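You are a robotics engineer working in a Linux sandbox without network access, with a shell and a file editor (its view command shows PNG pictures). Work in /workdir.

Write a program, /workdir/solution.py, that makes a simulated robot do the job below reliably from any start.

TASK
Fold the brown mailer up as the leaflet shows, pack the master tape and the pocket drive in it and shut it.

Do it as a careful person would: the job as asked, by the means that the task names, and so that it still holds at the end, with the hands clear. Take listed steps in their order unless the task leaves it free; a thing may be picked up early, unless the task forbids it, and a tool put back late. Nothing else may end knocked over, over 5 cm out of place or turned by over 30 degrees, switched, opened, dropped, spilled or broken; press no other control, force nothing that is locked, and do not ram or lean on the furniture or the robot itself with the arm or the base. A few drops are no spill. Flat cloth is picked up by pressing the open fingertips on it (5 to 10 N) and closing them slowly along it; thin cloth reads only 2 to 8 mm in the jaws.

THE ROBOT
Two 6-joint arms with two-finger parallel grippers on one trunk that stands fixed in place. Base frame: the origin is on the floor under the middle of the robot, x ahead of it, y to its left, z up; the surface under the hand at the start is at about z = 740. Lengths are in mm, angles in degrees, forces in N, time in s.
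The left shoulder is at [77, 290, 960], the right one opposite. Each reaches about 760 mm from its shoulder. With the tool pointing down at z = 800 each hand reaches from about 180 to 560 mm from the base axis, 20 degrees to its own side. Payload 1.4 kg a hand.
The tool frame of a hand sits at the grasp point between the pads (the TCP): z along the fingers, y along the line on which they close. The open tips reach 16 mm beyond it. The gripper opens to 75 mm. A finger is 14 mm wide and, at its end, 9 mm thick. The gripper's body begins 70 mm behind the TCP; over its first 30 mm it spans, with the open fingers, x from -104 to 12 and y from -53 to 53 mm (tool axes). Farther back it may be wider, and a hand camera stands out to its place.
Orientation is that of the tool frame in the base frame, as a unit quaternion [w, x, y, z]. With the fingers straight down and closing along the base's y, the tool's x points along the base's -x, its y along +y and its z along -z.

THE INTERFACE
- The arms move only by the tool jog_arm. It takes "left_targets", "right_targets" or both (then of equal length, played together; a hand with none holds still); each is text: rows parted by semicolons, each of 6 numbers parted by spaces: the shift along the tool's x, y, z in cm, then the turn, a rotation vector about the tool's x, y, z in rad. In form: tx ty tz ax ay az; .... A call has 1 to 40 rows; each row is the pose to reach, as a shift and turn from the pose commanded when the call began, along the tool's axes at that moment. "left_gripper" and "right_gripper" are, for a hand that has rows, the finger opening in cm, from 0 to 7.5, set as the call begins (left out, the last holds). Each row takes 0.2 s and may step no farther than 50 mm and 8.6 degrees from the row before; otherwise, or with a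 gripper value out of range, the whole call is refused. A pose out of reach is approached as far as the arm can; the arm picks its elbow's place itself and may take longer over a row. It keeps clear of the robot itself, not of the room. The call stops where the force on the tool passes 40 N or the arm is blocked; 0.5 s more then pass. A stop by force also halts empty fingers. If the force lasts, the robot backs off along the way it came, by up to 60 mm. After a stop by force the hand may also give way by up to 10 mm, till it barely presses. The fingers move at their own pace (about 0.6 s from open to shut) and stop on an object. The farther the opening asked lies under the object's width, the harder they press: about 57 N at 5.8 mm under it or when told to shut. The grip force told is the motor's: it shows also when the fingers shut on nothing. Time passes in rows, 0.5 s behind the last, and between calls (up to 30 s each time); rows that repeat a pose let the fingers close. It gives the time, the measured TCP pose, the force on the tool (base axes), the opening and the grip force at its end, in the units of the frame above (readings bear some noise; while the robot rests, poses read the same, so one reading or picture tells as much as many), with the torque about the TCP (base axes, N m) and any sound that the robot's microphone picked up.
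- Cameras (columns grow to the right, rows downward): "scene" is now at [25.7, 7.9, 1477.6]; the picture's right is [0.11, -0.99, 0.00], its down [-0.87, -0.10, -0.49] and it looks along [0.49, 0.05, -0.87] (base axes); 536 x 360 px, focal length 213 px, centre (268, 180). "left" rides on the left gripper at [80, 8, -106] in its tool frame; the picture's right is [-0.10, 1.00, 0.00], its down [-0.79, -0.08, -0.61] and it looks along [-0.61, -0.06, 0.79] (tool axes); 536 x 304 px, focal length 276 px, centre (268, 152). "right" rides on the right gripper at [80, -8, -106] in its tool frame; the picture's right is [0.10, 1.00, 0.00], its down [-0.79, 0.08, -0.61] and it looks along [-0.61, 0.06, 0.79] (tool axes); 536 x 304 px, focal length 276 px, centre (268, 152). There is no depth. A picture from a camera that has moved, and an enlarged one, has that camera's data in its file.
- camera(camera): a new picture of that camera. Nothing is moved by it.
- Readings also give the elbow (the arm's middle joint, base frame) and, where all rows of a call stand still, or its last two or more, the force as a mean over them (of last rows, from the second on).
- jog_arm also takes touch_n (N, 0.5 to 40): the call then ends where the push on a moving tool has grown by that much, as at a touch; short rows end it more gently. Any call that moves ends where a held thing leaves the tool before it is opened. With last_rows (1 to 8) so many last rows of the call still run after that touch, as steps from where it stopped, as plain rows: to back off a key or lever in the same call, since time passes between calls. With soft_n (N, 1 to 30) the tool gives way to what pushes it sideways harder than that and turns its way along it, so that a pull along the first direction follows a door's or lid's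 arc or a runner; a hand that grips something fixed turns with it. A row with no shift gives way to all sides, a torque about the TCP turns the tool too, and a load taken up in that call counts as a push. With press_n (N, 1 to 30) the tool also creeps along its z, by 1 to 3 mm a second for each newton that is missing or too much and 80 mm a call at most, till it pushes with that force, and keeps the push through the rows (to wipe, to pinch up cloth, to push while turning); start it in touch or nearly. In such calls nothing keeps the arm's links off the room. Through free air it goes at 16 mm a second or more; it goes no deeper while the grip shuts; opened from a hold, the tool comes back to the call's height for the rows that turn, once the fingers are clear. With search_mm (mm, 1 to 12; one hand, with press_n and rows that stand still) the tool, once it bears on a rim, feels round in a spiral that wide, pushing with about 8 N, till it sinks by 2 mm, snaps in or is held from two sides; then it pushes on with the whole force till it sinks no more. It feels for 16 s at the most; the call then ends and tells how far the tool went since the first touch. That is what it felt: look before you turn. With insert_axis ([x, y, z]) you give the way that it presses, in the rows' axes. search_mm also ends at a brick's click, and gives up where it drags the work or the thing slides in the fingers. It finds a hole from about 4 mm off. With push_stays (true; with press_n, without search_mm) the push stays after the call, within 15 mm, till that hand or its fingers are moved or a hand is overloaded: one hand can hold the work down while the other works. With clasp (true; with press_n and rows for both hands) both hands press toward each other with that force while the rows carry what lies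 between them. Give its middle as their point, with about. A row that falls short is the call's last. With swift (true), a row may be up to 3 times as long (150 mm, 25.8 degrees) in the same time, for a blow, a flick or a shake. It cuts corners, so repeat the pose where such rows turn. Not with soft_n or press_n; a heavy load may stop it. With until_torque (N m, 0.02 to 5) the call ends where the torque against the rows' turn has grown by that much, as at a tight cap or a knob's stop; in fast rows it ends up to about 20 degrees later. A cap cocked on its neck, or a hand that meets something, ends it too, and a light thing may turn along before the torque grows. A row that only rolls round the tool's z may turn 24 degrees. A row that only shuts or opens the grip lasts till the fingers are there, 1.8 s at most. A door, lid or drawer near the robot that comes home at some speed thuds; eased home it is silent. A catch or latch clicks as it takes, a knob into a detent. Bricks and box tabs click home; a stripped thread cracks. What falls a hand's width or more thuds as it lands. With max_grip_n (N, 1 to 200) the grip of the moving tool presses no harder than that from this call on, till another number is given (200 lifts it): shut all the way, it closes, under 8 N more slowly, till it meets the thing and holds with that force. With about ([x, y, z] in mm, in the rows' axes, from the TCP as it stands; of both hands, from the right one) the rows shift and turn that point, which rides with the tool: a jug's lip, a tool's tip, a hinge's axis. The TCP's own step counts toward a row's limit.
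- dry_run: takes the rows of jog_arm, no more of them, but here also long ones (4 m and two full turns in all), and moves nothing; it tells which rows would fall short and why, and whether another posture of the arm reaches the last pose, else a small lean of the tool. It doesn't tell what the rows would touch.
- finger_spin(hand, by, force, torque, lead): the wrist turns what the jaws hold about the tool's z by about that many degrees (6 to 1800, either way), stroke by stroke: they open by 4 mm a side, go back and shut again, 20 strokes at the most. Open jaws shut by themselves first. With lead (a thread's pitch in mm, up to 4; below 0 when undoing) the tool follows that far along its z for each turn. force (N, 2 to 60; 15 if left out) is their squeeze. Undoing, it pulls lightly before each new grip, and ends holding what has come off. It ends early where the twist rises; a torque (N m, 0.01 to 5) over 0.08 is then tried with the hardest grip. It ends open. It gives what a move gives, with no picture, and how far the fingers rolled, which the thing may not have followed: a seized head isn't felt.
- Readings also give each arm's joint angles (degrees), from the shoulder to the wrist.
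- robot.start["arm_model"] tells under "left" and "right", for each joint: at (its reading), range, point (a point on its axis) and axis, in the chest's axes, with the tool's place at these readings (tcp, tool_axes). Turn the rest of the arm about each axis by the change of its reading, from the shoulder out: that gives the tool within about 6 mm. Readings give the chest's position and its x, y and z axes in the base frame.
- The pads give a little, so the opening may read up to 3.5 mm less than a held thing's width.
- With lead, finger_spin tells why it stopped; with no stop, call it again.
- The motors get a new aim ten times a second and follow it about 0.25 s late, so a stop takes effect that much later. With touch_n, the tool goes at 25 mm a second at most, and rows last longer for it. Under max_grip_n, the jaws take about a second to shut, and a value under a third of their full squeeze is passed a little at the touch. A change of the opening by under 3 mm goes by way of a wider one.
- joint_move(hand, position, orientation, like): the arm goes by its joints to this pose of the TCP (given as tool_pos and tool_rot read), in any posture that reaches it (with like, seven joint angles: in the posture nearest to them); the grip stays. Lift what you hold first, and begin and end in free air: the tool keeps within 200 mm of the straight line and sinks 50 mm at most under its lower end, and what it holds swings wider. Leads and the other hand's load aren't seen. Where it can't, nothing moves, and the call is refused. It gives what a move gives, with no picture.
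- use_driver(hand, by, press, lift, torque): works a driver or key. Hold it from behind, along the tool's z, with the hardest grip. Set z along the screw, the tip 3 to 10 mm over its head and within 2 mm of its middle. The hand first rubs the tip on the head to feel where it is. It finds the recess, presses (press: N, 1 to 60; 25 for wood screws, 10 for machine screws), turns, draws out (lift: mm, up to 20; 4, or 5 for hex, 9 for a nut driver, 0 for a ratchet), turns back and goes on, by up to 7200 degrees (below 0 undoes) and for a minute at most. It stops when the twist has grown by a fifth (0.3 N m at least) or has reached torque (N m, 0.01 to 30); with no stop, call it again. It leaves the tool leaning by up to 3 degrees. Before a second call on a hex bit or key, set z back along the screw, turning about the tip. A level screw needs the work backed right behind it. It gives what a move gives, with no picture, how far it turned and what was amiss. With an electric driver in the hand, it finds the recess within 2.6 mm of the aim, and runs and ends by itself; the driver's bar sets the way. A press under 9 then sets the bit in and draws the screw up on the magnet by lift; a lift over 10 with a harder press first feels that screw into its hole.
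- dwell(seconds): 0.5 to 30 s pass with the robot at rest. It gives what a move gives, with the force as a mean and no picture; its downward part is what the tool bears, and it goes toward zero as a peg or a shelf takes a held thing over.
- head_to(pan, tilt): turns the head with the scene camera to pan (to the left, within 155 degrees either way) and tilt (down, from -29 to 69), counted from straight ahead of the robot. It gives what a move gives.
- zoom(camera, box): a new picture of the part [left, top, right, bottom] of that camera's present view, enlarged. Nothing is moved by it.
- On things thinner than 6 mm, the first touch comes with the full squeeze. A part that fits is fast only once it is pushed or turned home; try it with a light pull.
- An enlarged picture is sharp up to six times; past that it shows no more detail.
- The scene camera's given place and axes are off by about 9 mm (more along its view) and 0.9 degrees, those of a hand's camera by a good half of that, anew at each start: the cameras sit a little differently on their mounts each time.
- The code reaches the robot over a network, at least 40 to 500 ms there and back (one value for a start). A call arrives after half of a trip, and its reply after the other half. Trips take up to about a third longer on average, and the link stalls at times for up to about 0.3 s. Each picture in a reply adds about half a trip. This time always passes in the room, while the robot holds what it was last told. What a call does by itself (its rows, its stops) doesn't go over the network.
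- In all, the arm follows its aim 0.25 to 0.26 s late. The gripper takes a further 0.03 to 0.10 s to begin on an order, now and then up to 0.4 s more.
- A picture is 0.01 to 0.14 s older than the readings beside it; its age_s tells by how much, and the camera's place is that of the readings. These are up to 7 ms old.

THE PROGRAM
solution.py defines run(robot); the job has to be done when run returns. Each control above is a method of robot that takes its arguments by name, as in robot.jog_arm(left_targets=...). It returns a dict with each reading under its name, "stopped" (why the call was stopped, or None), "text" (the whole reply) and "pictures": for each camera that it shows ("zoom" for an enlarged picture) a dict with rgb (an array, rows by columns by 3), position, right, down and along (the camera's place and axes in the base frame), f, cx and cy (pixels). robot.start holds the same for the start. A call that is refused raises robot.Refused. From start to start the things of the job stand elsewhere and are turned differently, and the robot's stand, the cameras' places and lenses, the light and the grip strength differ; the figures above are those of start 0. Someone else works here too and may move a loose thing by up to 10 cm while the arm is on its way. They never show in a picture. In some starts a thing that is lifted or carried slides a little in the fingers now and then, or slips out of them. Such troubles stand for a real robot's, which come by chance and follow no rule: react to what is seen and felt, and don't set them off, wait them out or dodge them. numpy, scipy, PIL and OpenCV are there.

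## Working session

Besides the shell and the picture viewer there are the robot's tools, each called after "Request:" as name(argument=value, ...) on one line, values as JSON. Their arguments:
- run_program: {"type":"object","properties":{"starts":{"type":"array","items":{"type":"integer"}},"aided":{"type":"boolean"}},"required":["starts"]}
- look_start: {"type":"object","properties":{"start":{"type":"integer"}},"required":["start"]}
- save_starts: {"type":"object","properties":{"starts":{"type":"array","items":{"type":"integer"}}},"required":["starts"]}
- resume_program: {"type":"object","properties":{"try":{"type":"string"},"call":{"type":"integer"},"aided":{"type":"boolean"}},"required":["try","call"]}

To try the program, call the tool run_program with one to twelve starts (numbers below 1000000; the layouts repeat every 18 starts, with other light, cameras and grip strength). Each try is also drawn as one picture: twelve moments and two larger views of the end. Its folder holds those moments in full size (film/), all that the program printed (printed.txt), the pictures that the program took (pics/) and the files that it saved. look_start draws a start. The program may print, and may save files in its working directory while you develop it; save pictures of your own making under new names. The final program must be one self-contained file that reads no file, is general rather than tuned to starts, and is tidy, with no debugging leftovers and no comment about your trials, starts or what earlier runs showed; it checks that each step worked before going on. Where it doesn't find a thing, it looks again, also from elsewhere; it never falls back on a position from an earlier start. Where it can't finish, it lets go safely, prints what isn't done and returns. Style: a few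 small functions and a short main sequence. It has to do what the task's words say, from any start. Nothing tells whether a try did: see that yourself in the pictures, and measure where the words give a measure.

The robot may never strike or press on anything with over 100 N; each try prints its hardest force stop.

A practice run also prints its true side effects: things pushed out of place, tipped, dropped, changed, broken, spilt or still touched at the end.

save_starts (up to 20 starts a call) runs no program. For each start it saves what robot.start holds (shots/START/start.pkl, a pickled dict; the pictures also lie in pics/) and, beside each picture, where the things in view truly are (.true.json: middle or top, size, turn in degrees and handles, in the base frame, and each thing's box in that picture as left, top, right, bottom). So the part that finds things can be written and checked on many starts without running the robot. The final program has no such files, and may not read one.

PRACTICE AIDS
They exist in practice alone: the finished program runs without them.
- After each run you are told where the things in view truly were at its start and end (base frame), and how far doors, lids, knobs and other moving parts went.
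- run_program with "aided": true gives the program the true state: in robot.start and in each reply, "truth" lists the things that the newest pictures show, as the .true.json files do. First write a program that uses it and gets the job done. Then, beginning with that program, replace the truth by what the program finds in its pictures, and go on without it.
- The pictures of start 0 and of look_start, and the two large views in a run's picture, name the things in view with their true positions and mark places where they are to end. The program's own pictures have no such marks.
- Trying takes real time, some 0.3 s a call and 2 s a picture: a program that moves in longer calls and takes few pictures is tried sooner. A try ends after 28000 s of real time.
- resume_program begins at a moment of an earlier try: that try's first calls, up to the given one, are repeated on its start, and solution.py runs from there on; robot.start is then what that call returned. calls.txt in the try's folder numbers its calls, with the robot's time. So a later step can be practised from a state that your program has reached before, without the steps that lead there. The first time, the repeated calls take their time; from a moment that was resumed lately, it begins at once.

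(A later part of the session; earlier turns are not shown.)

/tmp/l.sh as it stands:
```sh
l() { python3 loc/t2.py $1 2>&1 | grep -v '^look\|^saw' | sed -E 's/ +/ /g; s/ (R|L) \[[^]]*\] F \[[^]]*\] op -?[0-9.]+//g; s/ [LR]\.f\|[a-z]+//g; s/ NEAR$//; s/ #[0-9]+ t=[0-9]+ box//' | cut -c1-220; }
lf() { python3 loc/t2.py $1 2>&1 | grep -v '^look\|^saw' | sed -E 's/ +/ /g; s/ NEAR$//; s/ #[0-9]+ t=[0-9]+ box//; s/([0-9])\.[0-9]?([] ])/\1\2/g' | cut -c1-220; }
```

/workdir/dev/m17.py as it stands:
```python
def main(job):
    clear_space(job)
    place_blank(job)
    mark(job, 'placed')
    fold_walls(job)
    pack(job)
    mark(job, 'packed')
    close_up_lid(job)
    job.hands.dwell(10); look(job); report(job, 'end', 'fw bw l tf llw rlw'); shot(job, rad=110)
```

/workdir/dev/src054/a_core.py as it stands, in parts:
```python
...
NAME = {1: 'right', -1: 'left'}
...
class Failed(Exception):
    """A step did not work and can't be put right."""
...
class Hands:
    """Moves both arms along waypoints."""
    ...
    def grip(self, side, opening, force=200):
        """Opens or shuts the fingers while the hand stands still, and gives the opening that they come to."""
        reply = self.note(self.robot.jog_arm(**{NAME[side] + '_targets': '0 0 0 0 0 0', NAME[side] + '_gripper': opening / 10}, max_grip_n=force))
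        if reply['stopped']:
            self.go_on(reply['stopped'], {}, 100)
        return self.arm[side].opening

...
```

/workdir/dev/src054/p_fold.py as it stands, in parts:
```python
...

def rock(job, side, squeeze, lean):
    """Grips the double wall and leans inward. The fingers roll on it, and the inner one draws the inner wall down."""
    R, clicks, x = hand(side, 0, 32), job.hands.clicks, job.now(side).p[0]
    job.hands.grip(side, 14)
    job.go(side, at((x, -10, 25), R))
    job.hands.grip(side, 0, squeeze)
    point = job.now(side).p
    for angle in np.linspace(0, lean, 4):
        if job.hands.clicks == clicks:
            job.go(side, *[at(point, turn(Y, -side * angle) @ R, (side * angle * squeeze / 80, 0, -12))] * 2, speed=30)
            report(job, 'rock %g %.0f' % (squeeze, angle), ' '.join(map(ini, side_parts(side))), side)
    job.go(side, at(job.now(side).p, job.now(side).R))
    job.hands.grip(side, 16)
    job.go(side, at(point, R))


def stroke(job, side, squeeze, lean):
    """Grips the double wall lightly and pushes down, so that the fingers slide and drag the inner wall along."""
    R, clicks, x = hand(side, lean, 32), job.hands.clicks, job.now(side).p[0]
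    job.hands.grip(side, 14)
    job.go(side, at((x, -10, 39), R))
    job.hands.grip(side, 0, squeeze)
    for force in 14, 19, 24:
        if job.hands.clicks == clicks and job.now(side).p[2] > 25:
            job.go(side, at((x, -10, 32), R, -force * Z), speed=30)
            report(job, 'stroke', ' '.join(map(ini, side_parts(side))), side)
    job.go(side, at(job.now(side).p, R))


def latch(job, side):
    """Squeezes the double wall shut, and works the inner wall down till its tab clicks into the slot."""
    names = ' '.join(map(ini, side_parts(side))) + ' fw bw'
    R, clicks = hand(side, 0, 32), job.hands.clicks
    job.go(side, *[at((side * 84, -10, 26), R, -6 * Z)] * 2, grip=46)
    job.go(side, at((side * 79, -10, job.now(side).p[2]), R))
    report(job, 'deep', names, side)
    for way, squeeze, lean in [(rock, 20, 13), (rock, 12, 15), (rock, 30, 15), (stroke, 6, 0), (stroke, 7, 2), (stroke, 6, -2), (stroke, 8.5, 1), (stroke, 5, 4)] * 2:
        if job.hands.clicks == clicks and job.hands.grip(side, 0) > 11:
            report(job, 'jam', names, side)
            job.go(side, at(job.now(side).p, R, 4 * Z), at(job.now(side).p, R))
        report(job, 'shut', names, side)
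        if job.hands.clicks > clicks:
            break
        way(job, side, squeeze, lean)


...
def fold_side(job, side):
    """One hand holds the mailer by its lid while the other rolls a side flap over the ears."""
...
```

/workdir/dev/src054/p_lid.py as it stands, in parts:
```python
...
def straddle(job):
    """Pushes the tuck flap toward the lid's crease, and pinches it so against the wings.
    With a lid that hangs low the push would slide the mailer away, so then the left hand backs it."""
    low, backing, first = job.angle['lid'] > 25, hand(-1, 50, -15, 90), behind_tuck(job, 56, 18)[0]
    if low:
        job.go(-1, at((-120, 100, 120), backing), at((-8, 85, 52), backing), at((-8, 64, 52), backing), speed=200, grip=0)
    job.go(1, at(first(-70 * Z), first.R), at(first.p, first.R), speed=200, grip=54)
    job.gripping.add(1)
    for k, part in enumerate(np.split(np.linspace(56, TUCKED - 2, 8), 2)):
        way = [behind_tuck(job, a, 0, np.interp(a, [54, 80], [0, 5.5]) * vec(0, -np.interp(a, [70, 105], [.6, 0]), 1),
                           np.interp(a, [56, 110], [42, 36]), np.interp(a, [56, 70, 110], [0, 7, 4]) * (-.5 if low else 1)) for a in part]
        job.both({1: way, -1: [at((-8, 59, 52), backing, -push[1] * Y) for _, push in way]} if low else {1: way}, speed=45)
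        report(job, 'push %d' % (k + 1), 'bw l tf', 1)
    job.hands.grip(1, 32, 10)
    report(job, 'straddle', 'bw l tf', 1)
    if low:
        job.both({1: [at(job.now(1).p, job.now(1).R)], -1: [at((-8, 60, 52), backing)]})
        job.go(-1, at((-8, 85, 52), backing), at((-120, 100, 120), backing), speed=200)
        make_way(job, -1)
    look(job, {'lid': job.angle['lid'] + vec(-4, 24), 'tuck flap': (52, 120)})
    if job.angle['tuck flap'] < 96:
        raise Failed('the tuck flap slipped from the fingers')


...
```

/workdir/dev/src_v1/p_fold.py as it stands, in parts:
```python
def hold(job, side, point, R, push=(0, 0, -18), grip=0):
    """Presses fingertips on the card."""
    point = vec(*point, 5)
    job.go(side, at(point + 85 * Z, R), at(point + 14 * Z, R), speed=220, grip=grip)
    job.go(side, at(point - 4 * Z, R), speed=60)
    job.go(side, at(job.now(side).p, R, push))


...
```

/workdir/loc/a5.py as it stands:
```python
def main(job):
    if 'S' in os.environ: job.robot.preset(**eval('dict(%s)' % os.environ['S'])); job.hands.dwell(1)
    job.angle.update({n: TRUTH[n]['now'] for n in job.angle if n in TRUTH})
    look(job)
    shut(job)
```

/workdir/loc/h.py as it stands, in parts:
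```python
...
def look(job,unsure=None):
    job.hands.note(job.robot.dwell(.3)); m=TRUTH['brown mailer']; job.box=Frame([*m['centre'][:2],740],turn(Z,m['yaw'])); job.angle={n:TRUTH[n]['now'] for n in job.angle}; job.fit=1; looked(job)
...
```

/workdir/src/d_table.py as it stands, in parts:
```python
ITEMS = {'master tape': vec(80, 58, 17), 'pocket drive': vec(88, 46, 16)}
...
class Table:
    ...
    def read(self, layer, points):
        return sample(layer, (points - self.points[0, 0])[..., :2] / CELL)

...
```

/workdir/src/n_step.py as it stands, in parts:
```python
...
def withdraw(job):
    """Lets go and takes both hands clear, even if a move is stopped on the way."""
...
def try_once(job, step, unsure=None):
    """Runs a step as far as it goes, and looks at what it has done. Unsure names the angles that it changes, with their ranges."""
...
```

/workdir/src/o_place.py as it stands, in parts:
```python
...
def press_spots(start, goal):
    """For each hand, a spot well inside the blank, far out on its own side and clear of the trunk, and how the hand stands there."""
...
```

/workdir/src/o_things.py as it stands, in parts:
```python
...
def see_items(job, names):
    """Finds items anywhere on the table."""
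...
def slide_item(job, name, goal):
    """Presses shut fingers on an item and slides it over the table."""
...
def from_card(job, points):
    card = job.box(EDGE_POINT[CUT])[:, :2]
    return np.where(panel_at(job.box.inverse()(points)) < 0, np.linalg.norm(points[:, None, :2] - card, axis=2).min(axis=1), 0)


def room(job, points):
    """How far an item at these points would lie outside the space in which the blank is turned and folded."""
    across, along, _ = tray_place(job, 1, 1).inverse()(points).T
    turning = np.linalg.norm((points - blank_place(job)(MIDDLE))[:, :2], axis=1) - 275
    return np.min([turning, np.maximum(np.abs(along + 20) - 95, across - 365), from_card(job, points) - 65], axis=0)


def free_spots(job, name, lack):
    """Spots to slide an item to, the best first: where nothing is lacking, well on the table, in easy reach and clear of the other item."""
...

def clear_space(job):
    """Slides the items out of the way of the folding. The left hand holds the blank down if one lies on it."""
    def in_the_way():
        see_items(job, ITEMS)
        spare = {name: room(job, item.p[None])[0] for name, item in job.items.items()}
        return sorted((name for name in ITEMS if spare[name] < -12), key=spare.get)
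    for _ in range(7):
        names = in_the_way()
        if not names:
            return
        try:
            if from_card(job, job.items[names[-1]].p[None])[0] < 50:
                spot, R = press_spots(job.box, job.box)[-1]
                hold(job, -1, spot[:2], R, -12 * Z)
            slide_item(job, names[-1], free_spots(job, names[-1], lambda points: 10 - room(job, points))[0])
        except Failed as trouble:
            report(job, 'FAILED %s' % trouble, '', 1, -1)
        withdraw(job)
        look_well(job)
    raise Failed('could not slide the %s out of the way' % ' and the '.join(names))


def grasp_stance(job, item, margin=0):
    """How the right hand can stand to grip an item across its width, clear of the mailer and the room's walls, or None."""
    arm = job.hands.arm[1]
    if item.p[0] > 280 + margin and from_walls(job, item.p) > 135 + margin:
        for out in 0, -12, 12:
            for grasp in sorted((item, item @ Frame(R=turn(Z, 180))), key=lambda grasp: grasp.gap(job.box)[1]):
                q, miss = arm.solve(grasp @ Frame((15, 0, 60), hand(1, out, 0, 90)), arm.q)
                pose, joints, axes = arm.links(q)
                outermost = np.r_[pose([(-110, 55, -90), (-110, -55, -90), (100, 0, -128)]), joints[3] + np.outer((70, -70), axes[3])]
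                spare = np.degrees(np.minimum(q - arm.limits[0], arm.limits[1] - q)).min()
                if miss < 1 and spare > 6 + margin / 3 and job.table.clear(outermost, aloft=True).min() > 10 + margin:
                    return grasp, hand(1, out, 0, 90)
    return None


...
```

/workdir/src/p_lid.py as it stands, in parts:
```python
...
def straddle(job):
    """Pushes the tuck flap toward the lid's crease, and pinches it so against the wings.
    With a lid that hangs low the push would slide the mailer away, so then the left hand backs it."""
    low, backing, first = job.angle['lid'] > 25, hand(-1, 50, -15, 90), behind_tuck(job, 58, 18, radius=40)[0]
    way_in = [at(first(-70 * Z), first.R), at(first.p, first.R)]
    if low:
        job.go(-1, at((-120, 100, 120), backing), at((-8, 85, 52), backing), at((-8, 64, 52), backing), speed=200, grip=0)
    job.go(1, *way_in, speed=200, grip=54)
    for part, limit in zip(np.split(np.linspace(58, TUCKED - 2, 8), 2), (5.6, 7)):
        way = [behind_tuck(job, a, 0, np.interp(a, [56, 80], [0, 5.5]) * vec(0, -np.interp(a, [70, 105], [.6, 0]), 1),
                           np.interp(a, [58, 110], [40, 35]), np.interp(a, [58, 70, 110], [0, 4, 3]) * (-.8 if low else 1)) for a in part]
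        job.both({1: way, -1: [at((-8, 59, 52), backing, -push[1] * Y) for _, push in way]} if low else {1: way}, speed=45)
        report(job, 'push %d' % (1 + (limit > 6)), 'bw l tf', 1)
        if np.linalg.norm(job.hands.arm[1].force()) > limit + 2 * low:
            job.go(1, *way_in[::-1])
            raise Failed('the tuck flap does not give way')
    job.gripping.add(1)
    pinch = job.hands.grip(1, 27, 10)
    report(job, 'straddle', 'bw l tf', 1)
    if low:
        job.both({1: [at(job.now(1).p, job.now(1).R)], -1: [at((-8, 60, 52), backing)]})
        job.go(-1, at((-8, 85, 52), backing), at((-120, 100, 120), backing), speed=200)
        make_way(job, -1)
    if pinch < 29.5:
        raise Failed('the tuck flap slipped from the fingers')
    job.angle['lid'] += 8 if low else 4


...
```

```bash
cd /workdir; python3 - <<'E'
p='src/p_fold.py'; s=open(p).read()
s=s.replace("def rock(job, side, squeeze, lean):","def rock(job, side, squeeze):").replace("    for angle in np.linspace(0, lean, 4):","    for angle in 0, 4.5, 9, 13, 17, 20:")
s=s.replace(s[s.index("def stroke("):s.index("def latch(")],"")
s=s.replace("""    for way, squeeze, lean in [(rock, 20, 13), (rock, 12, 15), (rock, 30, 15), (stroke, 6, 0), (stroke, 7, 2), (stroke, 6, -2), (stroke, 8.5, 1), (stroke, 5, 4)] * 2:""","""    for squeeze in 20, 20, 12, 30, 20:""").replace("        way(job, side, squeeze, lean)","        rock(job, side, squeeze)")
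open(p,'w').write(s)
p='src/o_things.py'; s=open(p).read()
old=s[s.index("def clear_space("):s.index("def grasp_stance(")]
new='''def park(job, name):
    """Slides an item out of the way of the folding. The left hand holds the blank down if it lies on it."""
    if from_card(job, job.items[name].p[None])[0] < 50:
        spot, R = press_spots(job.box, job.box)[-1]
        hold(job, -1, spot[:2], R, -12 * Z)
    slide_item(job, name, free_spots(job, name, lambda points: 10 - room(job, points))[0])


def clear_space(job):
    """Parks the items that lie in the way, the outer one first."""
    for _ in range(8):
        see_items(job, ITEMS)
        spare = {name: room(job, item.p[None])[0] for name, item in job.items.items()}
        names = [name for name in ITEMS if spare[name] < -12]
        if not names:
            return
        try_once(job, lambda job: park(job, max(names, key=spare.get)))
    raise Failed('could not slide the %s out of the way' % ' and the '.join(names))


'''
open(p,'w').write(s.replace(old,new))
E
cat loc/a10.py; cat > loc/a26.py <<'E'
_rock = rock
def rock(job, side, squeeze):
    global _c
    real = Hands.note
    def mute(self, reply):
        c = self.clicks; r = real(self, reply); MUTED[0] += self.clicks - c; self.clicks = c; return r
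    MUTED = [0]; Hands.note = mute; _rock(job, side, squeeze); Hands.note = real; job.hands.clicks += MUTED[0]
def main(job):
    look(job)
    for side in NAME: fold_side(job, side); withdraw(job); look(job)
E
. /tmp/l.sh; M=ears lf loc/a26.py | grep -E '^(rock|shut|FAIL|GAVE|DONE)'
```

```text
def main(job):
    job.robot.preset(row=45,rwt=25,riw=20,low=45,lwt=25,liw=20,fw=(146,86),llw=int(os.environ.get('W',8))); job.angle.update({n: TRUTH[n]['now'] for n in job.angle if n in TRUTH}); look(job)
    for side in NAME:
        parts = side_parts(side)
        attempt(job, 'fold the %s wall' % NAME[side], lambda job: fold_side(job, side), lambda: sum(job.angle[part] for part in parts) > 245,
                {'back wall': (56, 100), **dict.fromkeys(parts[:2], (2, 90))}, 1)
shut [378 22 742] -89/0 row=89 rwt=59 riw=121 fw=79 bw=86 R [ 80 -10 28] F [-0 1 -2 ] op 8 NEAR L.body|llw:5 L.body|tf:11 L.f|l L.f|llw L.f|tf R.f|rfe R.f|riw R.f|row R.f|rwt
rock 20 0 [377 22 742] -89/0 row=90 rwt=63 riw=117 R [ 79 -10 28] F [ 0 -0 -11] op 9 g 20 lean -0 GUARD 20 Rcam/body NEAR L.body|llw:4 L.body|tf:10 L.f|l L.f|llw L.f|tf R.f|rfe R.f|riw R.f|row R.f|rwt
rock 20 4 [377 22 742] -89/0 row=90 rwt=63 riw=116 R [ 80 -11 27] F [ 1 -0 -11 ] op 10 g 20 lean -2 GUARD 21 Rcam/body NEAR L.body|llw:4 L.body|tf:10 L.f|l L.f|llw L.f|tf R.f|rfe R.f|riw R.f|row R.f|rwt
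rock 20 9 [377 22 742] -89/0 row=90 rwt=65 riw=115 R [ 81 -11 27 ] F [ 2 0 -10] op 12 g 20 lean -7 GUARD 22 Rcam/body NEAR L.body|llw:4 L.body|tf:10 L.f|l L.f|llw L.f|tf R.f|rfe R.f|riw R.f|row R.f|rwt
rock 20 13 [377 22 742] -89/0 row=90 rwt=66 riw=113 R [ 82 -11 26] F [ 3 -0 -10] op 15 g 20 lean -11 GUARD 23 Rcam/body NEAR L.body|llw:4 L.body|tf:10 L.f|l L.f|llw L.f|tf R.f|rfe R.f|riw R.f|row R.f|rwt
rock 20 17 [377 22 742] -89/0 row=90 rwt=68 riw=111 R [ 83 -11 26] F [ 4 -0 -10] op 18 g 20 lean -15 GUARD 23 Rcam/body NEAR L.body|llw:4 L.body|tf:10 L.f|l L.f|llw L.f|tf R.f|rfe R.f|riw R.f|row R.f|rwt
rock 20 20 [377 22 742] -89/0 row=90 rwt=69 riw=111 R [ 84 -11 25] F [ 5 -0 -10] op 21 g 20 lean -18 GUARD 24 Rcam/body NEAR L.body|llw:4 L.body|tf:9 L.f|l L.f|llw L.f|tf R.f|rfe R.f|riw R.f|row R.f|rwt
shut [377 22 742] -89/0 row=90 rwt=59 riw=120 fw=81 bw=84 R [ 79 -11 27] F [-0 -0 0] op 8 NEAR L.body|llw:3 L.body|tf:7 L.f|l L.f|llw L.f|tf R.f|rfe R.f|riw R.f|row R.f|rwt
rock 20 0 [377 22 742] -90/0 row=90 rwt=61 riw=118 R [ 79 -11 26] F [ -0 0 -11] op 9 g 20 lean -0 GUARD 20 Rcam/body NEAR L.body|llw:3 L.body|tf:8 L.f|l L.f|llw L.f|tf R.f|rfe R.f|riw R.f|row R.f|rwt
rock 20 4 [377 22 742] -90/0 row=90 rwt=62 riw=117 R [ 79 -11 25] F [ 1 0 -11] op 9 g 20 lean -2 GUARD 20 Rcam/body NEAR L.body|llw:3 L.body|tf:8 L.f|l L.f|llw L.f|tf R.f|rfe R.f|riw R.f|row R.f|rwt
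rock 20 9 [377 22 742] -90/0 row=90 rwt=65 riw=115 R [ 80 -11 25] F [ 2 0 -10] op 12 g 20 lean -7 GUARD 21 Rcam/body NEAR L.body|llw:3 L.body|tf:8 L.f|l L.f|llw L.f|tf R.f|rfe R.f|riw R.f|row R.f|rwt
rock 20 13 [377 22 742] -90/0 row=90 rwt=67 riw=113 R [ 82 -11 24] F [ 3 -0 -10] op 16 g 20 lean -11 GUARD 22 Rcam/body NEAR L.body|llw:3 L.body|tf:8 L.f|l L.f|llw L.f|tf R.f|rfe R.f|riw R.f|row R.f|rwt
rock 20 17 [377 22 742] -90/0 row=90 rwt=69 riw=110 R [ 83 -11 24] F [ 4 -0 -10] op 19 g 20 lean -15 GUARD 23 Rcam/body NEAR L.body|llw:3 L.body|tf:8 L.f|l L.f|llw L.f|tf R.f|rfe R.f|riw R.f|row R.f|rwt
rock 20 20 [377 22 742] -90/0 row=90 rwt=70 riw=109 R [ 84 -11 24 ] F [ 5 -0 -10] op 21 g 20 lean -18 GUARD 24 Rcam/body NEAR L.body|llw:3 L.body|tf:8 L.f|l L.f|llw L.f|tf R.f|rfe R.f|riw R.f|row R.f|rwt
shut [377 22 742] -89/0 row=90 rwt=63 riw=117 fw=81 bw=84 R [ 78 -11 25] F [-0 -0 0] op 8 NEAR L.body|llw:3 L.body|tf:5 L.f|l L.f|llw L.f|tf R.f|rfe R.f|riw R.f|row R.f|rwt
rock 12 0 [377 22 742] -89/0 row=90 rwt=63 riw=117 R [ 78 -12 24] F [ 0 -0 -11] op 9 g 12 lean -0 GUARD 19 Rcam/body NEAR L.body|llw:2 L.body|tf:7 L.f|l L.f|llw L.f|tf R.f|rfe R.f|riw R.f|row R.f|rwt
rock 12 4 [377 22 742] -89/0 row=90 rwt=64 riw=116 R [ 79 -12 23] F [ 1 -0 -10] op 10 g 12 lean -2 GUARD 21 Rcam/body NEAR L.body|llw:2 L.body|tf:7 L.f|l L.f|llw L.f|tf R.f|rfe R.f|riw R.f|row R.f|rwt
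rock 12 9 [377 22 742] -89/0 row=90 rwt=66 riw=113 R [ 80 -12 23 ] F [ 1 -0 -10] op 13 g 12 lean -7 GUARD 22 Rcam/body NEAR L.body|llw:2 L.body|tf:7 L.f|l L.f|llw L.f|tf R.f|rfe R.f|riw R.f|row R.f|rwt
rock 12 13 [377 22 742] -89/0 row=90 rwt=67 riw=112 R [ 81 -12 22] F [ 2 -0 -10] op 16 g 12 lean -11 GUARD 23 Rcam/body NEAR L.body|llw:2 L.body|tf:7 L.f|l L.f|llw L.f|tf R.f|rfe R.f|riw R.f|row R.f|rwt
rock 12 17 [377 22 742] -90/0 row=90 rwt=68 riw=111 R [ 83 -12 21] F [ 2 -0 -9] op 20 g 12 lean -15 GUARD 25 Rcam/body NEAR L.body|llw:2 L.body|tf:7 L.f|l L.f|llw L.f|tf R.f|rfe R.f|riw R.f|row R.f|rwt
rock 12 20 [377 22 742] -90/0 row=90 rwt=69 riw=110 R [ 84 -12 21] F [ 2 -0 -9] op 22 g 12 lean -19 NEAR L.body|llw:2 L.body|tf:7 L.f|l L.f|llw L.f|tf R.f|rfe R.f|riw R.f|row R.f|rwt
shut [372 22 743] -89/1 row=90 rwt=58 riw=122 fw=80 bw=84 R [ 79 -19 20] F [0 0 1 ] op 8 NEAR L.body|llw:2 L.body|tf:3 L.f|l L.f|llw L.f|tf R.f|rfe R.f|riw R.f|row R.f|rwt
rock 30 0 [364 20 742] -90/0 row=90 rwt=59 riw=120 R [ 81 -30 6] F [ 1 -1 -5] op 8 g 30 lean 0 GUARD 10 Rcam/body NEAR L.body|llw:2 L.body|tf:5 L.f|l L.f|llw L.f|tf R.camera|plate:22 R.f|rfe R.f|riw R.f|row R.f|rwt
rock 30 4 [364 20 742] -90/0 row=90 rwt=60 riw=119 R [ 81 -31 6] F [ 3 -0 -5] op 9 g 30 lean -1 GUARD 10 Rcam/body NEAR L.body|llw:2 L.body|tf:6 L.f|l L.f|llw L.f|tf R.camera|plate:22 R.f|fw R.f|rfe R.f|riw R.f|row R.f|r
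rock 30 9 [364 20 743] -90/1 row=90 rwt=60 riw=120 R [ 81 -32 9] F [ 5 1 -8] op 11 g 30 lean -5 GUARD 10 Rcam/body NEAR L.body|llw:1 L.body|tf:6 L.f|l L.f|llw L.f|tf R.camera|plate:18 R.f|rfe R.f|riw R.f|row R.f|rwt
rock 30 13 [364 21 744] -90/1 row=90 rwt=59 riw=120 R [ 83 -32 12] F [ 6 2 -10] op 14 g 30 lean -9 GUARD 10 Rcam/body NEAR L.body|llw:1 L.body|tf:5 L.f|l L.f|llw L.f|tf R.body|fw:14 R.camera|plate:14 R.f|rfe R.f|riw R.f|
rock 30 17 [364 21 744] -90/1 row=90 rwt=58 riw=121 R [ 84 -31 13] F [ 8 2 -11] op 18 g 30 lean -13 GUARD 10 Rcam/body NEAR L.body|llw:1 L.body|tf:4 L.f|l L.f|llw L.f|tf R.body|fw:13 R.camera|plate:13 R.f|rfe R.f|riw R.f
rock 30 20 [364 21 743] -90/1 row=90 rwt=57 riw=122 R [ 86 -31 14] F [ 8 3 -12 ] op 21 g 30 lean -16 GUARD 11 Rcam/body NEAR L.body|llw:1 L.body|tf:4 L.f|l L.f|llw L.f|tf R.body|fw:12 R.camera|plate:14 R.f|rfe R.f|riw R.
shut [366 20 746] -89/3 row=84 rwt=54 riw=128 fw=80 bw=80 R [ 81 -27 15] F [ 0 0 -0] op 12 HITS left body|tuck flap 3 NEAR L.body|llw:1 L.body|tf:-1 L.f|l L.f|llw L.f|tf R.camera|plate:19 R.f|fw R.f|rfe R.f|riw R.f|row R
rock 20 0 [365 20 744] -89/2 row=84 rwt=49 riw=133 R [ 78 -29 10] F [ 1 -1 -6] op 16 g 20 lean 1 GUARD 8 Rcam/body HITS left body|tuck flap 3 NEAR L.body|llw:0 L.body|tf:-1 L.f|l L.f|llw L.f|tf R.body|fw:13 R.body|rwt:14
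rock 20 4 [365 21 743] -90/1 row=87 rwt=48 riw=134 R [ 78 -31 9] F [ 3 -0 -6] op 17 g 20 lean -1 GUARD 9 Rcam/body NEAR L.body|llw:1 L.body|tf:1 L.f|l L.f|llw L.f|tf R.camera|plate:21 R.f|fw R.f|rfe R.f|row R.f|rwt
rock 20 9 [364 21 743] -90/1 row=89 rwt=48 riw=134 R [ 78 -32 10] F [ 3 0 -8] op 20 g 20 lean -5 GUARD 9 Rcam/body NEAR L.body|llw:0 L.body|tf:2 L.f|l L.f|llw L.f|tf R.camera|plate:17 R.f|fw R.f|rfe R.f|riw R.f|row R.f|r
rock 20 13 [365 22 742] -90/1 row=90 rwt=47 riw=135 R [ 79 -32 11] F [ 4 0 -8] op 23 g 20 lean -9 GUARD 10 Rcam/body NEAR L.body|llw:0 L.body|tf:3 L.f|l L.f|llw L.f|tf R.camera|plate:16 R.f|rfe R.f|riw R.f|row R.f|rwt
rock 20 17 [365 22 742] -90/0 row=92 rwt=45 riw=136 R [ 79 -31 11] F [ 5 1 -9] op 25 g 20 lean -14 GUARD 11 Rcam/body NEAR L.body|llw:0 L.body|tf:3 L.f|l L.f|llw L.f|tf R.body|fw:14 R.camera|plate:15 R.f|rfe R.f|riw R.f|
rock 20 20 [365 23 742] -90/0 row=93 rwt=45 riw=137 R [ 80 -31 12] F [ 6 1 -9] op 25 g 20 lean -17 GUARD 11 Rcam/body NEAR L.body|llw:0 L.body|tf:4 L.f|l L.f|llw L.f|tf R.body|fw:13 R.camera|plate:15 R.f|rfe R.f|riw R.f|
GAVE UP Failed the back wall is not upright
```

```bash
cd /workdir; sed -i 's/for squeeze in 20, 20, 12, 30, 20:/for squeeze in 20, 20, 12, 30:/' src/p_fold.py; . /tmp/l.sh; M=wings l loc/a5.py | cut -c1-150; M=tray l loc/a12.py | tail -4 | cut -c1-150; dev/mk.sh dev/m17.py; cp -r src dev/src055
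```

```text
push 1 [383 21 742] -88/0 bw=85 l=4 tf=98
push 2 [383 21 742] -88/0 bw=85 l=5 tf=116
straddle [383 21 742] -88/0 bw=84 l=2 tf=132
FAILED the tuck flap slipped from the fingers [383 21 742] -88/0
push 1 [384 21 742] -89/0 bw=84 l=4 tf=103
push 2 [384 21 742] -89/0 bw=85 l=5 tf=120
straddle [384 21 742] -89/0 bw=84 l=2 tf=134
FAILED the tuck flap slipped from the fingers [384 21 742] -89/0
push 1 [384 21 742] -89/0 bw=84 l=4 tf=104
push 2 [384 21 742] -89/0 bw=85 l=5 tf=121
straddle [384 21 742] -89/0 bw=84 l=2 tf=134
FAILED the tuck flap slipped from the fingers [384 21 742] -89/0
push 1 [385 21 742] -89/0 bw=84 l=4 tf=104
push 2 [385 21 742] -89/0 bw=85 l=5 tf=121
straddle [385 21 742] -89/0 bw=84 l=2 tf=134
FAILED the tuck flap slipped from the fingers [385 21 742] -89/0
push 1 [385 21 742] -90/0 bw=84 l=4 tf=104
push 2 [385 21 742] -90/0 bw=85 l=5 tf=121
straddle [385 21 742] -90/0 bw=84 l=2 tf=134
FAILED the tuck flap slipped from the fingers [385 21 742] -90/0
GAVE UP Failed could not tuck the lid in
 File "x_dev", line 112, in run
 File "<string>", line 3, in main
 File "<frozen os>", line 717, in __getitem__
KeyError: 'I'
undefined: none
```

```bash
cd /workdir; python3 - <<'E'
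p='src/p_lid.py'; s=open(p).read()
s=s.replace("    pinch = job.hands.grip(1, 27, 10)","    job.hands.grip(1, 32, 10)").replace("""    if pinch < 29.5:
        raise Failed('the tuck flap slipped from the fingers')
""","")
open(p,'w').write(s)
E
. /tmp/l.sh; M=wings l loc/a5.py | cut -c1-150; cat loc/a12.py; dev/mk.sh dev/m17.py; cp src/* dev/src055/
```

```text
push 1 [383 21 742] -88/0 bw=85 l=4 tf=98
push 2 [383 21 742] -88/0 bw=85 l=5 tf=116
straddle [383 22 742] -88/0 bw=84 l=4 tf=124
free [383 22 742] -88/0 bw=84 l=4 tf=124 llw=95 rlw=90
lid 24 [383 22 742] -88/0 fw=86 bw=91 l=17 tf=124 llw=95 rlw=90
lid 48 [383 22 742] -88/0 fw=86 bw=91 l=41 tf=124 llw=95 rlw=90
lid 58 [383 22 742] -88/0 fw=86 bw=91 l=51 tf=124 llw=95 rlw=90
lid 70 [384 22 742] -88/0 fw=86 bw=91 l=64 tf=124 llw=95 rlw=90
firm [384 22 742] -88/0 fw=86 bw=91 l=64 tf=123 llw=95 rlw=90
open [386 21 742] -87/0 fw=84 bw=88 l=68 tf=97 llw=95 rlw=90
home [382 16 742] -87/0 fw=84 bw=91 l=92 tf=88 llw=95 rlw=90
tucked [382 16 742] -87/0 fw=84 bw=91 l=92 tf=88 llw=95 rlw=90
upright [382 16 742] -87/0 fw=91 bw=89 l=93 tf=86 llw=95 rlw=90
shut [382 16 742] -87/0 fw=89 bw=89 l=93 tf=86 llw=95 rlw=90
DONE
def main(job):
    s = job.robot
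    for n, (x, y, yaw) in zip(ITEMS, eval(os.environ['I'])):
        j = s.d.joint(n); j.qpos[:] = [x / 1000, y / 1000, (740.1 + ITEMS[n][2] / 2) / 1000, cos(yaw / 2), 0, 0, sin(yaw / 2)]; j.qvel[:] = 0
    job.hands.dwell(.5); job.angle.update({n: TRUTH[n]['now'] for n in job.angle if n in TRUTH}); look(job)
    make_way(job, *NAME)
    pack(job)
    print([(n, job.box.inverse()(TRUTH[n]['centre'])) for n in ITEMS])
undefined: none
```

Request:
run_program(starts=[54,55,56,57,58,60,64,68,69,71,75,87], aided=true)

```text
start 54: the program ran to its end; ended at 1109 s after 439 calls; force stops 0; side effects: none; picture: runs/055_start54/film.png
truly, at the start (base frame, mm): brown mailer middle [476.0, 83.0, 742.0], turned -16.0 degrees; master tape middle [398.0, -150.0, 748.0], turned 117.0 degrees; brown mailer inside top [477.0, 87.0, 743.0], turned -16.0 degrees; pocket drive middle [524.0, -165.0, 748.0], turned 25.0 degrees; green synth lead middle [378.0, 462.0, 743.0]; red synth lead middle [378.0, 551.0, 743.0]; brown mailer front wall middle [454.0, 4.0, 742.0], turned to -0.0 degrees (shut 90.0, open 0.0); brown mailer left front ear middle [355.0, 33.0, 742.0], turned to -0.0 degrees (shut 90.0, open 0.0); green plug middle [473.0, 441.0, 746.0], turned -90.0 degrees; green plug middle [473.0, 483.0, 746.0], turned -90.0 degrees; red plug middle [473.0, 530.0, 746.0], turned -90.0 degrees; brown mailer right front ear middle [553.0, -22.0, 742.0], turned to -0.0 degrees (shut 90.0, open 0.0); red plug middle [473.0, 572.0, 746.0], turned -90.0 degrees; brown mailer left lid wing middle [429.0, 265.0, 742.0], turned to -0.0 degrees (shut 90.0, open 0.0); white plug middle [474.0, 619.0, 746.0], turned -90.0 degrees; brown mailer left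 outer wall middle [366.0, 114.0, 742.0], turned to -0.0 degrees (shut 90.0, open 0.0)
truly, at the end (base frame, mm): brown mailer middle [403.0, 12.0, 741.0], turned -90.0 degrees; brown mailer inside top [407.0, 12.0, 743.0], turned -90.0 degrees; brown mailer left wall top middle [403.0, 92.0, 803.0], turned to 80.8 degrees (shut 90.0, open 0.0); brown mailer left front ear middle [374.0, 92.0, 771.0], turned to 89.7 degrees (shut 90.0, open 0.0); brown mailer left outer wall middle [403.0, 95.0, 772.0], turned to 89.6 degrees (shut 90.0, open 0.0); brown mailer left inner wall middle [403.0, 88.0, 774.0], turned to 98.5 degrees (shut 90.0, open 0.0); brown mailer left lid wing middle [405.0, 80.0, 778.0], turned to 100.6 degrees (shut 90.0, open 0.0); brown mailer right wall top middle [403.0, -68.0, 803.0], turned to 80.8 degrees (shut 90.0, open 0.0); brown mailer left back ear middle [432.0, 92.0, 770.0], turned to 89.5 degrees (shut 90.0, open 0.0); brown mailer right front ear middle [374.0, -68.0, 771.0], turned to 89.7 degrees (shut 90.0, open 0.0); brown mailer right outer wall middle [403.0, -72.0, 772.0], turned to 89.6 degrees (shut 90.0, open 0.0); green synth lead middle [378.0, 462.0, 743.0]; brown mailer right inner wall middle [403.0, -65.0, 774.0], turned to 98.5 degrees (shut 90.0, open 0.0); brown mailer right lid wing middle [405.0, -56.0, 778.0], turned to 100.6 degrees (shut 90.0, open 0.0); brown mailer lid middle [404.0, 12.0, 800.0], turned to 91.9 degrees (shut 90.0, open 0.0); green plug middle [473.0, 441.0, 746.0], turned -90.0 degrees
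truly, parts that move: brown mailer front wall turns from 90 (shut) to 0 (open) degrees: -0 at the start, -0.1 to 145 on the way, 89.7 at the end; brown mailer left front ear turns from 90 (shut) to 0 (open) degrees: -0 at the start, -18.7 to 168.9 on the way, 89.7 at the end; brown mailer right front ear turns from 90 (shut) to 0 (open) degrees: -0 at the start, -18.7 to 169.4 on the way, 89.7 at the end; brown mailer left lid wing turns from 90 (shut) to 0 (open) degrees: -0 at the start, -24.2 to 171 on the way, 100.6 at the end; brown mailer left outer wall turns from 90 (shut) to 0 (open) degrees: -0 at the start, -11.3 to 92 on the way, 89.6 at the end; brown mailer left back ear turns from 90 (shut) to 0 (open) degrees: -0 at the start, -1.7 to 148.2 on the way, 89.5 at the end; brown mailer left inner wall turns from 90 (shut) to 0 (open) degrees: -0 at the start, -7.1 to 111.5 on the way, 98.5 at the end; brown mailer left wall top turns from 90 (shut) to 0 (open) degrees: -0 at the start, -7.6 to 97.4 on the way, 80.8 at the end

start 55: the program ran to its end; ended at 907 s after 403 calls; force stops 0; side effects: none; picture: runs/055_start55/film.png
truly, at the start (base frame, mm): brown mailer middle [296.0, 113.0, 742.0], turned 178.0 degrees; master tape middle [210.0, -247.0, 748.0], turned 146.0 degrees; brown mailer inside top [296.0, 109.0, 743.0], turned 178.0 degrees; pocket drive middle [340.0, -332.0, 748.0], turned -95.0 degrees; brown mailer back wall middle [293.0, 31.0, 742.0], turned to -0.1 degrees (shut 90.0, open 0.0); brown mailer front wall middle [299.0, 195.0, 742.0], turned to -0.0 degrees (shut 90.0, open 0.0); brown mailer left outer wall middle [410.0, 109.0, 742.0], turned to -0.0 degrees (shut 90.0, open 0.0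); brown mailer tuck flap middle [287.0, -126.0, 742.0], turned to 0.0 degrees (shut 90.0, open 0.0); brown mailer left back ear middle [396.0, 29.0, 742.0], turned to -0.0 degrees (shut 90.0, open 0.0); brown mailer left front ear middle [402.0, 190.0, 742.0], turned to -0.0 degrees (shut 90.0, open 0.0); brown mailer left wall top middle [444.0, 107.0, 742.0], turned to -0.0 degrees (shut 90.0, open 0.0); brown mailer right outer wall middle [182.0, 117.0, 742.0], turned to -0.0 degrees (shut 90.0, open 0.0); brown mailer right back ear middle [191.0, 36.0, 742.0], turned to -0.0 degrees (shut 90.0, open 0.0); brown mailer lid middle [290.0, -49.0, 742.0], turned to -0.0 degrees (shut 90.0, open 0.0); brown mailer right front ear middle [197.0, 197.0, 742.0], turned to -0.0 degrees (shut 90.0, open 0.0); brown mailer left inner wall middle [477.0, 106.0, 742.0], turned to -0.0 degrees (shut 90.0, open 0.0)
truly, at the end (base frame, mm): brown mailer middle [389.0, 19.0, 741.0], turned -93.0 degrees; brown mailer inside top [393.0, 19.0, 743.0], turned -93.0 degrees; brown mailer left wall top middle [394.0, 99.0, 803.0], turned to 79.9 degrees (shut 90.0, open 0.0); brown mailer left front ear middle [364.0, 101.0, 771.0], turned to 89.6 degrees (shut 90.0, open 0.0); brown mailer left outer wall middle [394.0, 103.0, 772.0], turned to 89.6 degrees (shut 90.0, open 0.0); brown mailer left inner wall middle [393.0, 96.0, 774.0], turned to 99.3 degrees (shut 90.0, open 0.0); green plug middle [323.0, 441.0, 746.0], turned -90.0 degrees; brown mailer left lid wing middle [394.0, 88.0, 778.0], turned to 98.4 degrees (shut 90.0, open 0.0); brown mailer right wall top middle [385.0, -61.0, 803.0], turned to 79.8 degrees (shut 90.0, open 0.0); brown mailer left back ear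 middle [422.0, 98.0, 770.0], turned to 89.5 degrees (shut 90.0, open 0.0); brown mailer right front ear middle [356.0, -59.0, 771.0], turned to 89.6 degrees (shut 90.0, open 0.0); brown mailer right outer wall middle [385.0, -64.0, 772.0], turned to 89.6 degrees (shut 90.0, open 0.0); brown mailer right inner wall middle [385.0, -57.0, 774.0], turned to 99.4 degrees (shut 90.0, open 0.0); green plug middle [323.0, 483.0, 746.0], turned -90.0 degrees; green synth lead middle [228.0, 462.0, 743.0]; brown mailer right lid wing middle [387.0, -48.0, 778.0], turned to 101.9 degrees (shut 90.0, open 0.0)
truly, parts that move: brown mailer back wall turns from 90 (shut) to 0 (open) degrees: -0.1 at the start, -0.1 to 91.3 on the way, 91.1 at the end; brown mailer front wall turns from 90 (shut) to 0 (open) degrees: -0 at the start, -0 to 144.5 on the way, 89.4 at the end; brown mailer left outer wall turns from 90 (shut) to 0 (open) degrees: -0 at the start, -0 to 90.4 on the way, 89.6 at the end; brown mailer tuck flap turns from 90 (shut) to 0 (open) degrees: 0 at the start, -4.5 to 123.3 on the way, 88 at the end; brown mailer left back ear turns from 90 (shut) to 0 (open) degrees: -0 at the start, -0.5 to 141.2 on the way, 89.5 at the end; brown mailer left front ear turns from 90 (shut) to 0 (open) degrees: -0 at the start, -17.6 to 167.6 on the way, 89.6 at the end; brown mailer left wall top turns from 90 (shut) to 0 (open) degrees: -0 at the start, -0.2 to 96.9 on the way, 79.9 at the end; brown mailer right outer wall turns from 90 (shut) to 0 (open) degrees: -0 at the start, -0.1 to 90.4 on the way, 89.6 at the end

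start 56: the program ran to its end; ended at 932 s after 380 calls; force stops 0; side effects: none; picture: runs/055_start56/film.png
truly, at the start (base frame, mm): brown mailer middle [425.0, 170.0, 742.0], turned -146.0 degrees; master tape middle [354.0, -300.0, 748.0], turned 8.0 degrees; brown mailer inside top [427.0, 167.0, 743.0], turned -146.0 degrees; pocket drive middle [643.0, -224.0, 748.0], turned -132.0 degrees; brown mailer right outer wall middle [330.0, 107.0, 742.0], turned to -0.0 degrees (shut 90.0, open 0.0); brown mailer right wall top middle [302.0, 88.0, 742.0], turned to -0.0 degrees (shut 90.0, open 0.0); brown mailer right inner wall middle [274.0, 70.0, 742.0], turned to -0.0 degrees (shut 90.0, open 0.0); brown mailer right front ear middle [295.0, 180.0, 742.0], turned to -0.0 degrees (shut 90.0, open 0.0); brown mailer right back ear middle [384.0, 47.0, 742.0], turned to -0.0 degrees (shut 90.0, open 0.0); brown mailer right lid wing middle [437.0, -17.0, 742.0], turned to -0.0 degrees (shut 90.0, open 0.0); brown mailer front wall middle [379.0, 238.0, 742.0], turned to -0.0 degrees (shut 90.0, open 0.0); brown mailer back wall middle [470.0, 102.0, 742.0], turned to -0.1 degrees (shut 90.0, open 0.0); brown mailer lid middle [515.0, 35.0, 742.0], turned to -0.0 degrees (shut 90.0, open 0.0); brown mailer tuck flap middle [558.0, -28.0, 742.0], turned to 0.0 degrees (shut 90.0, open 0.0); brown mailer left outer wall middle [519.0, 234.0, 742.0], turned to -0.0 degrees (shut 90.0, open 0.0); brown mailer left front ear middle [465.0, 294.0, 742.0], turned to -0.0 degrees (shut 90.0, open 0.0)
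truly, at the end (base frame, mm): brown mailer middle [382.0, 18.0, 741.0], turned -91.0 degrees; brown mailer inside top [386.0, 18.0, 743.0], turned -91.0 degrees; brown mailer left wall top middle [383.0, 98.0, 803.0], turned to 78.1 degrees (shut 90.0, open 0.0); brown mailer left front ear middle [354.0, 98.0, 771.0], turned to 89.5 degrees (shut 90.0, open 0.0); brown mailer left outer wall middle [383.0, 101.0, 772.0], turned to 89.7 degrees (shut 90.0, open 0.0); brown mailer left inner wall middle [383.0, 94.0, 774.0], turned to 101.1 degrees (shut 90.0, open 0.0); brown mailer left lid wing middle [385.0, 86.0, 778.0], turned to 98.8 degrees (shut 90.0, open 0.0); brown mailer left back ear middle [412.0, 97.0, 770.0], turned to 89.5 degrees (shut 90.0, open 0.0); brown mailer right wall top middle [381.0, -63.0, 803.0], turned to 81.0 degrees (shut 90.0, open 0.0); brown mailer right front ear middle [351.0, -62.0, 771.0], turned to 89.7 degrees (shut 90.0, open 0.0); brown mailer right outer wall middle [380.0, -66.0, 772.0], turned to 89.6 degrees (shut 90.0, open 0.0); green synth lead middle [378.0, 462.0, 743.0]; brown mailer right inner wall middle [381.0, -59.0, 774.0], turned to 98.3 degrees (shut 90.0, open 0.0); brown mailer lid middle [383.0, 18.0, 800.0], turned to 91.7 degrees (shut 90.0, open 0.0); brown mailer right lid wing middle [382.0, -50.0, 778.0], turned to 101.7 degrees (shut 90.0, open 0.0); brown mailer right back ear middle [409.0, -63.0, 770.0], turned to 89.5 degrees (shut 90.0, open 0.0)
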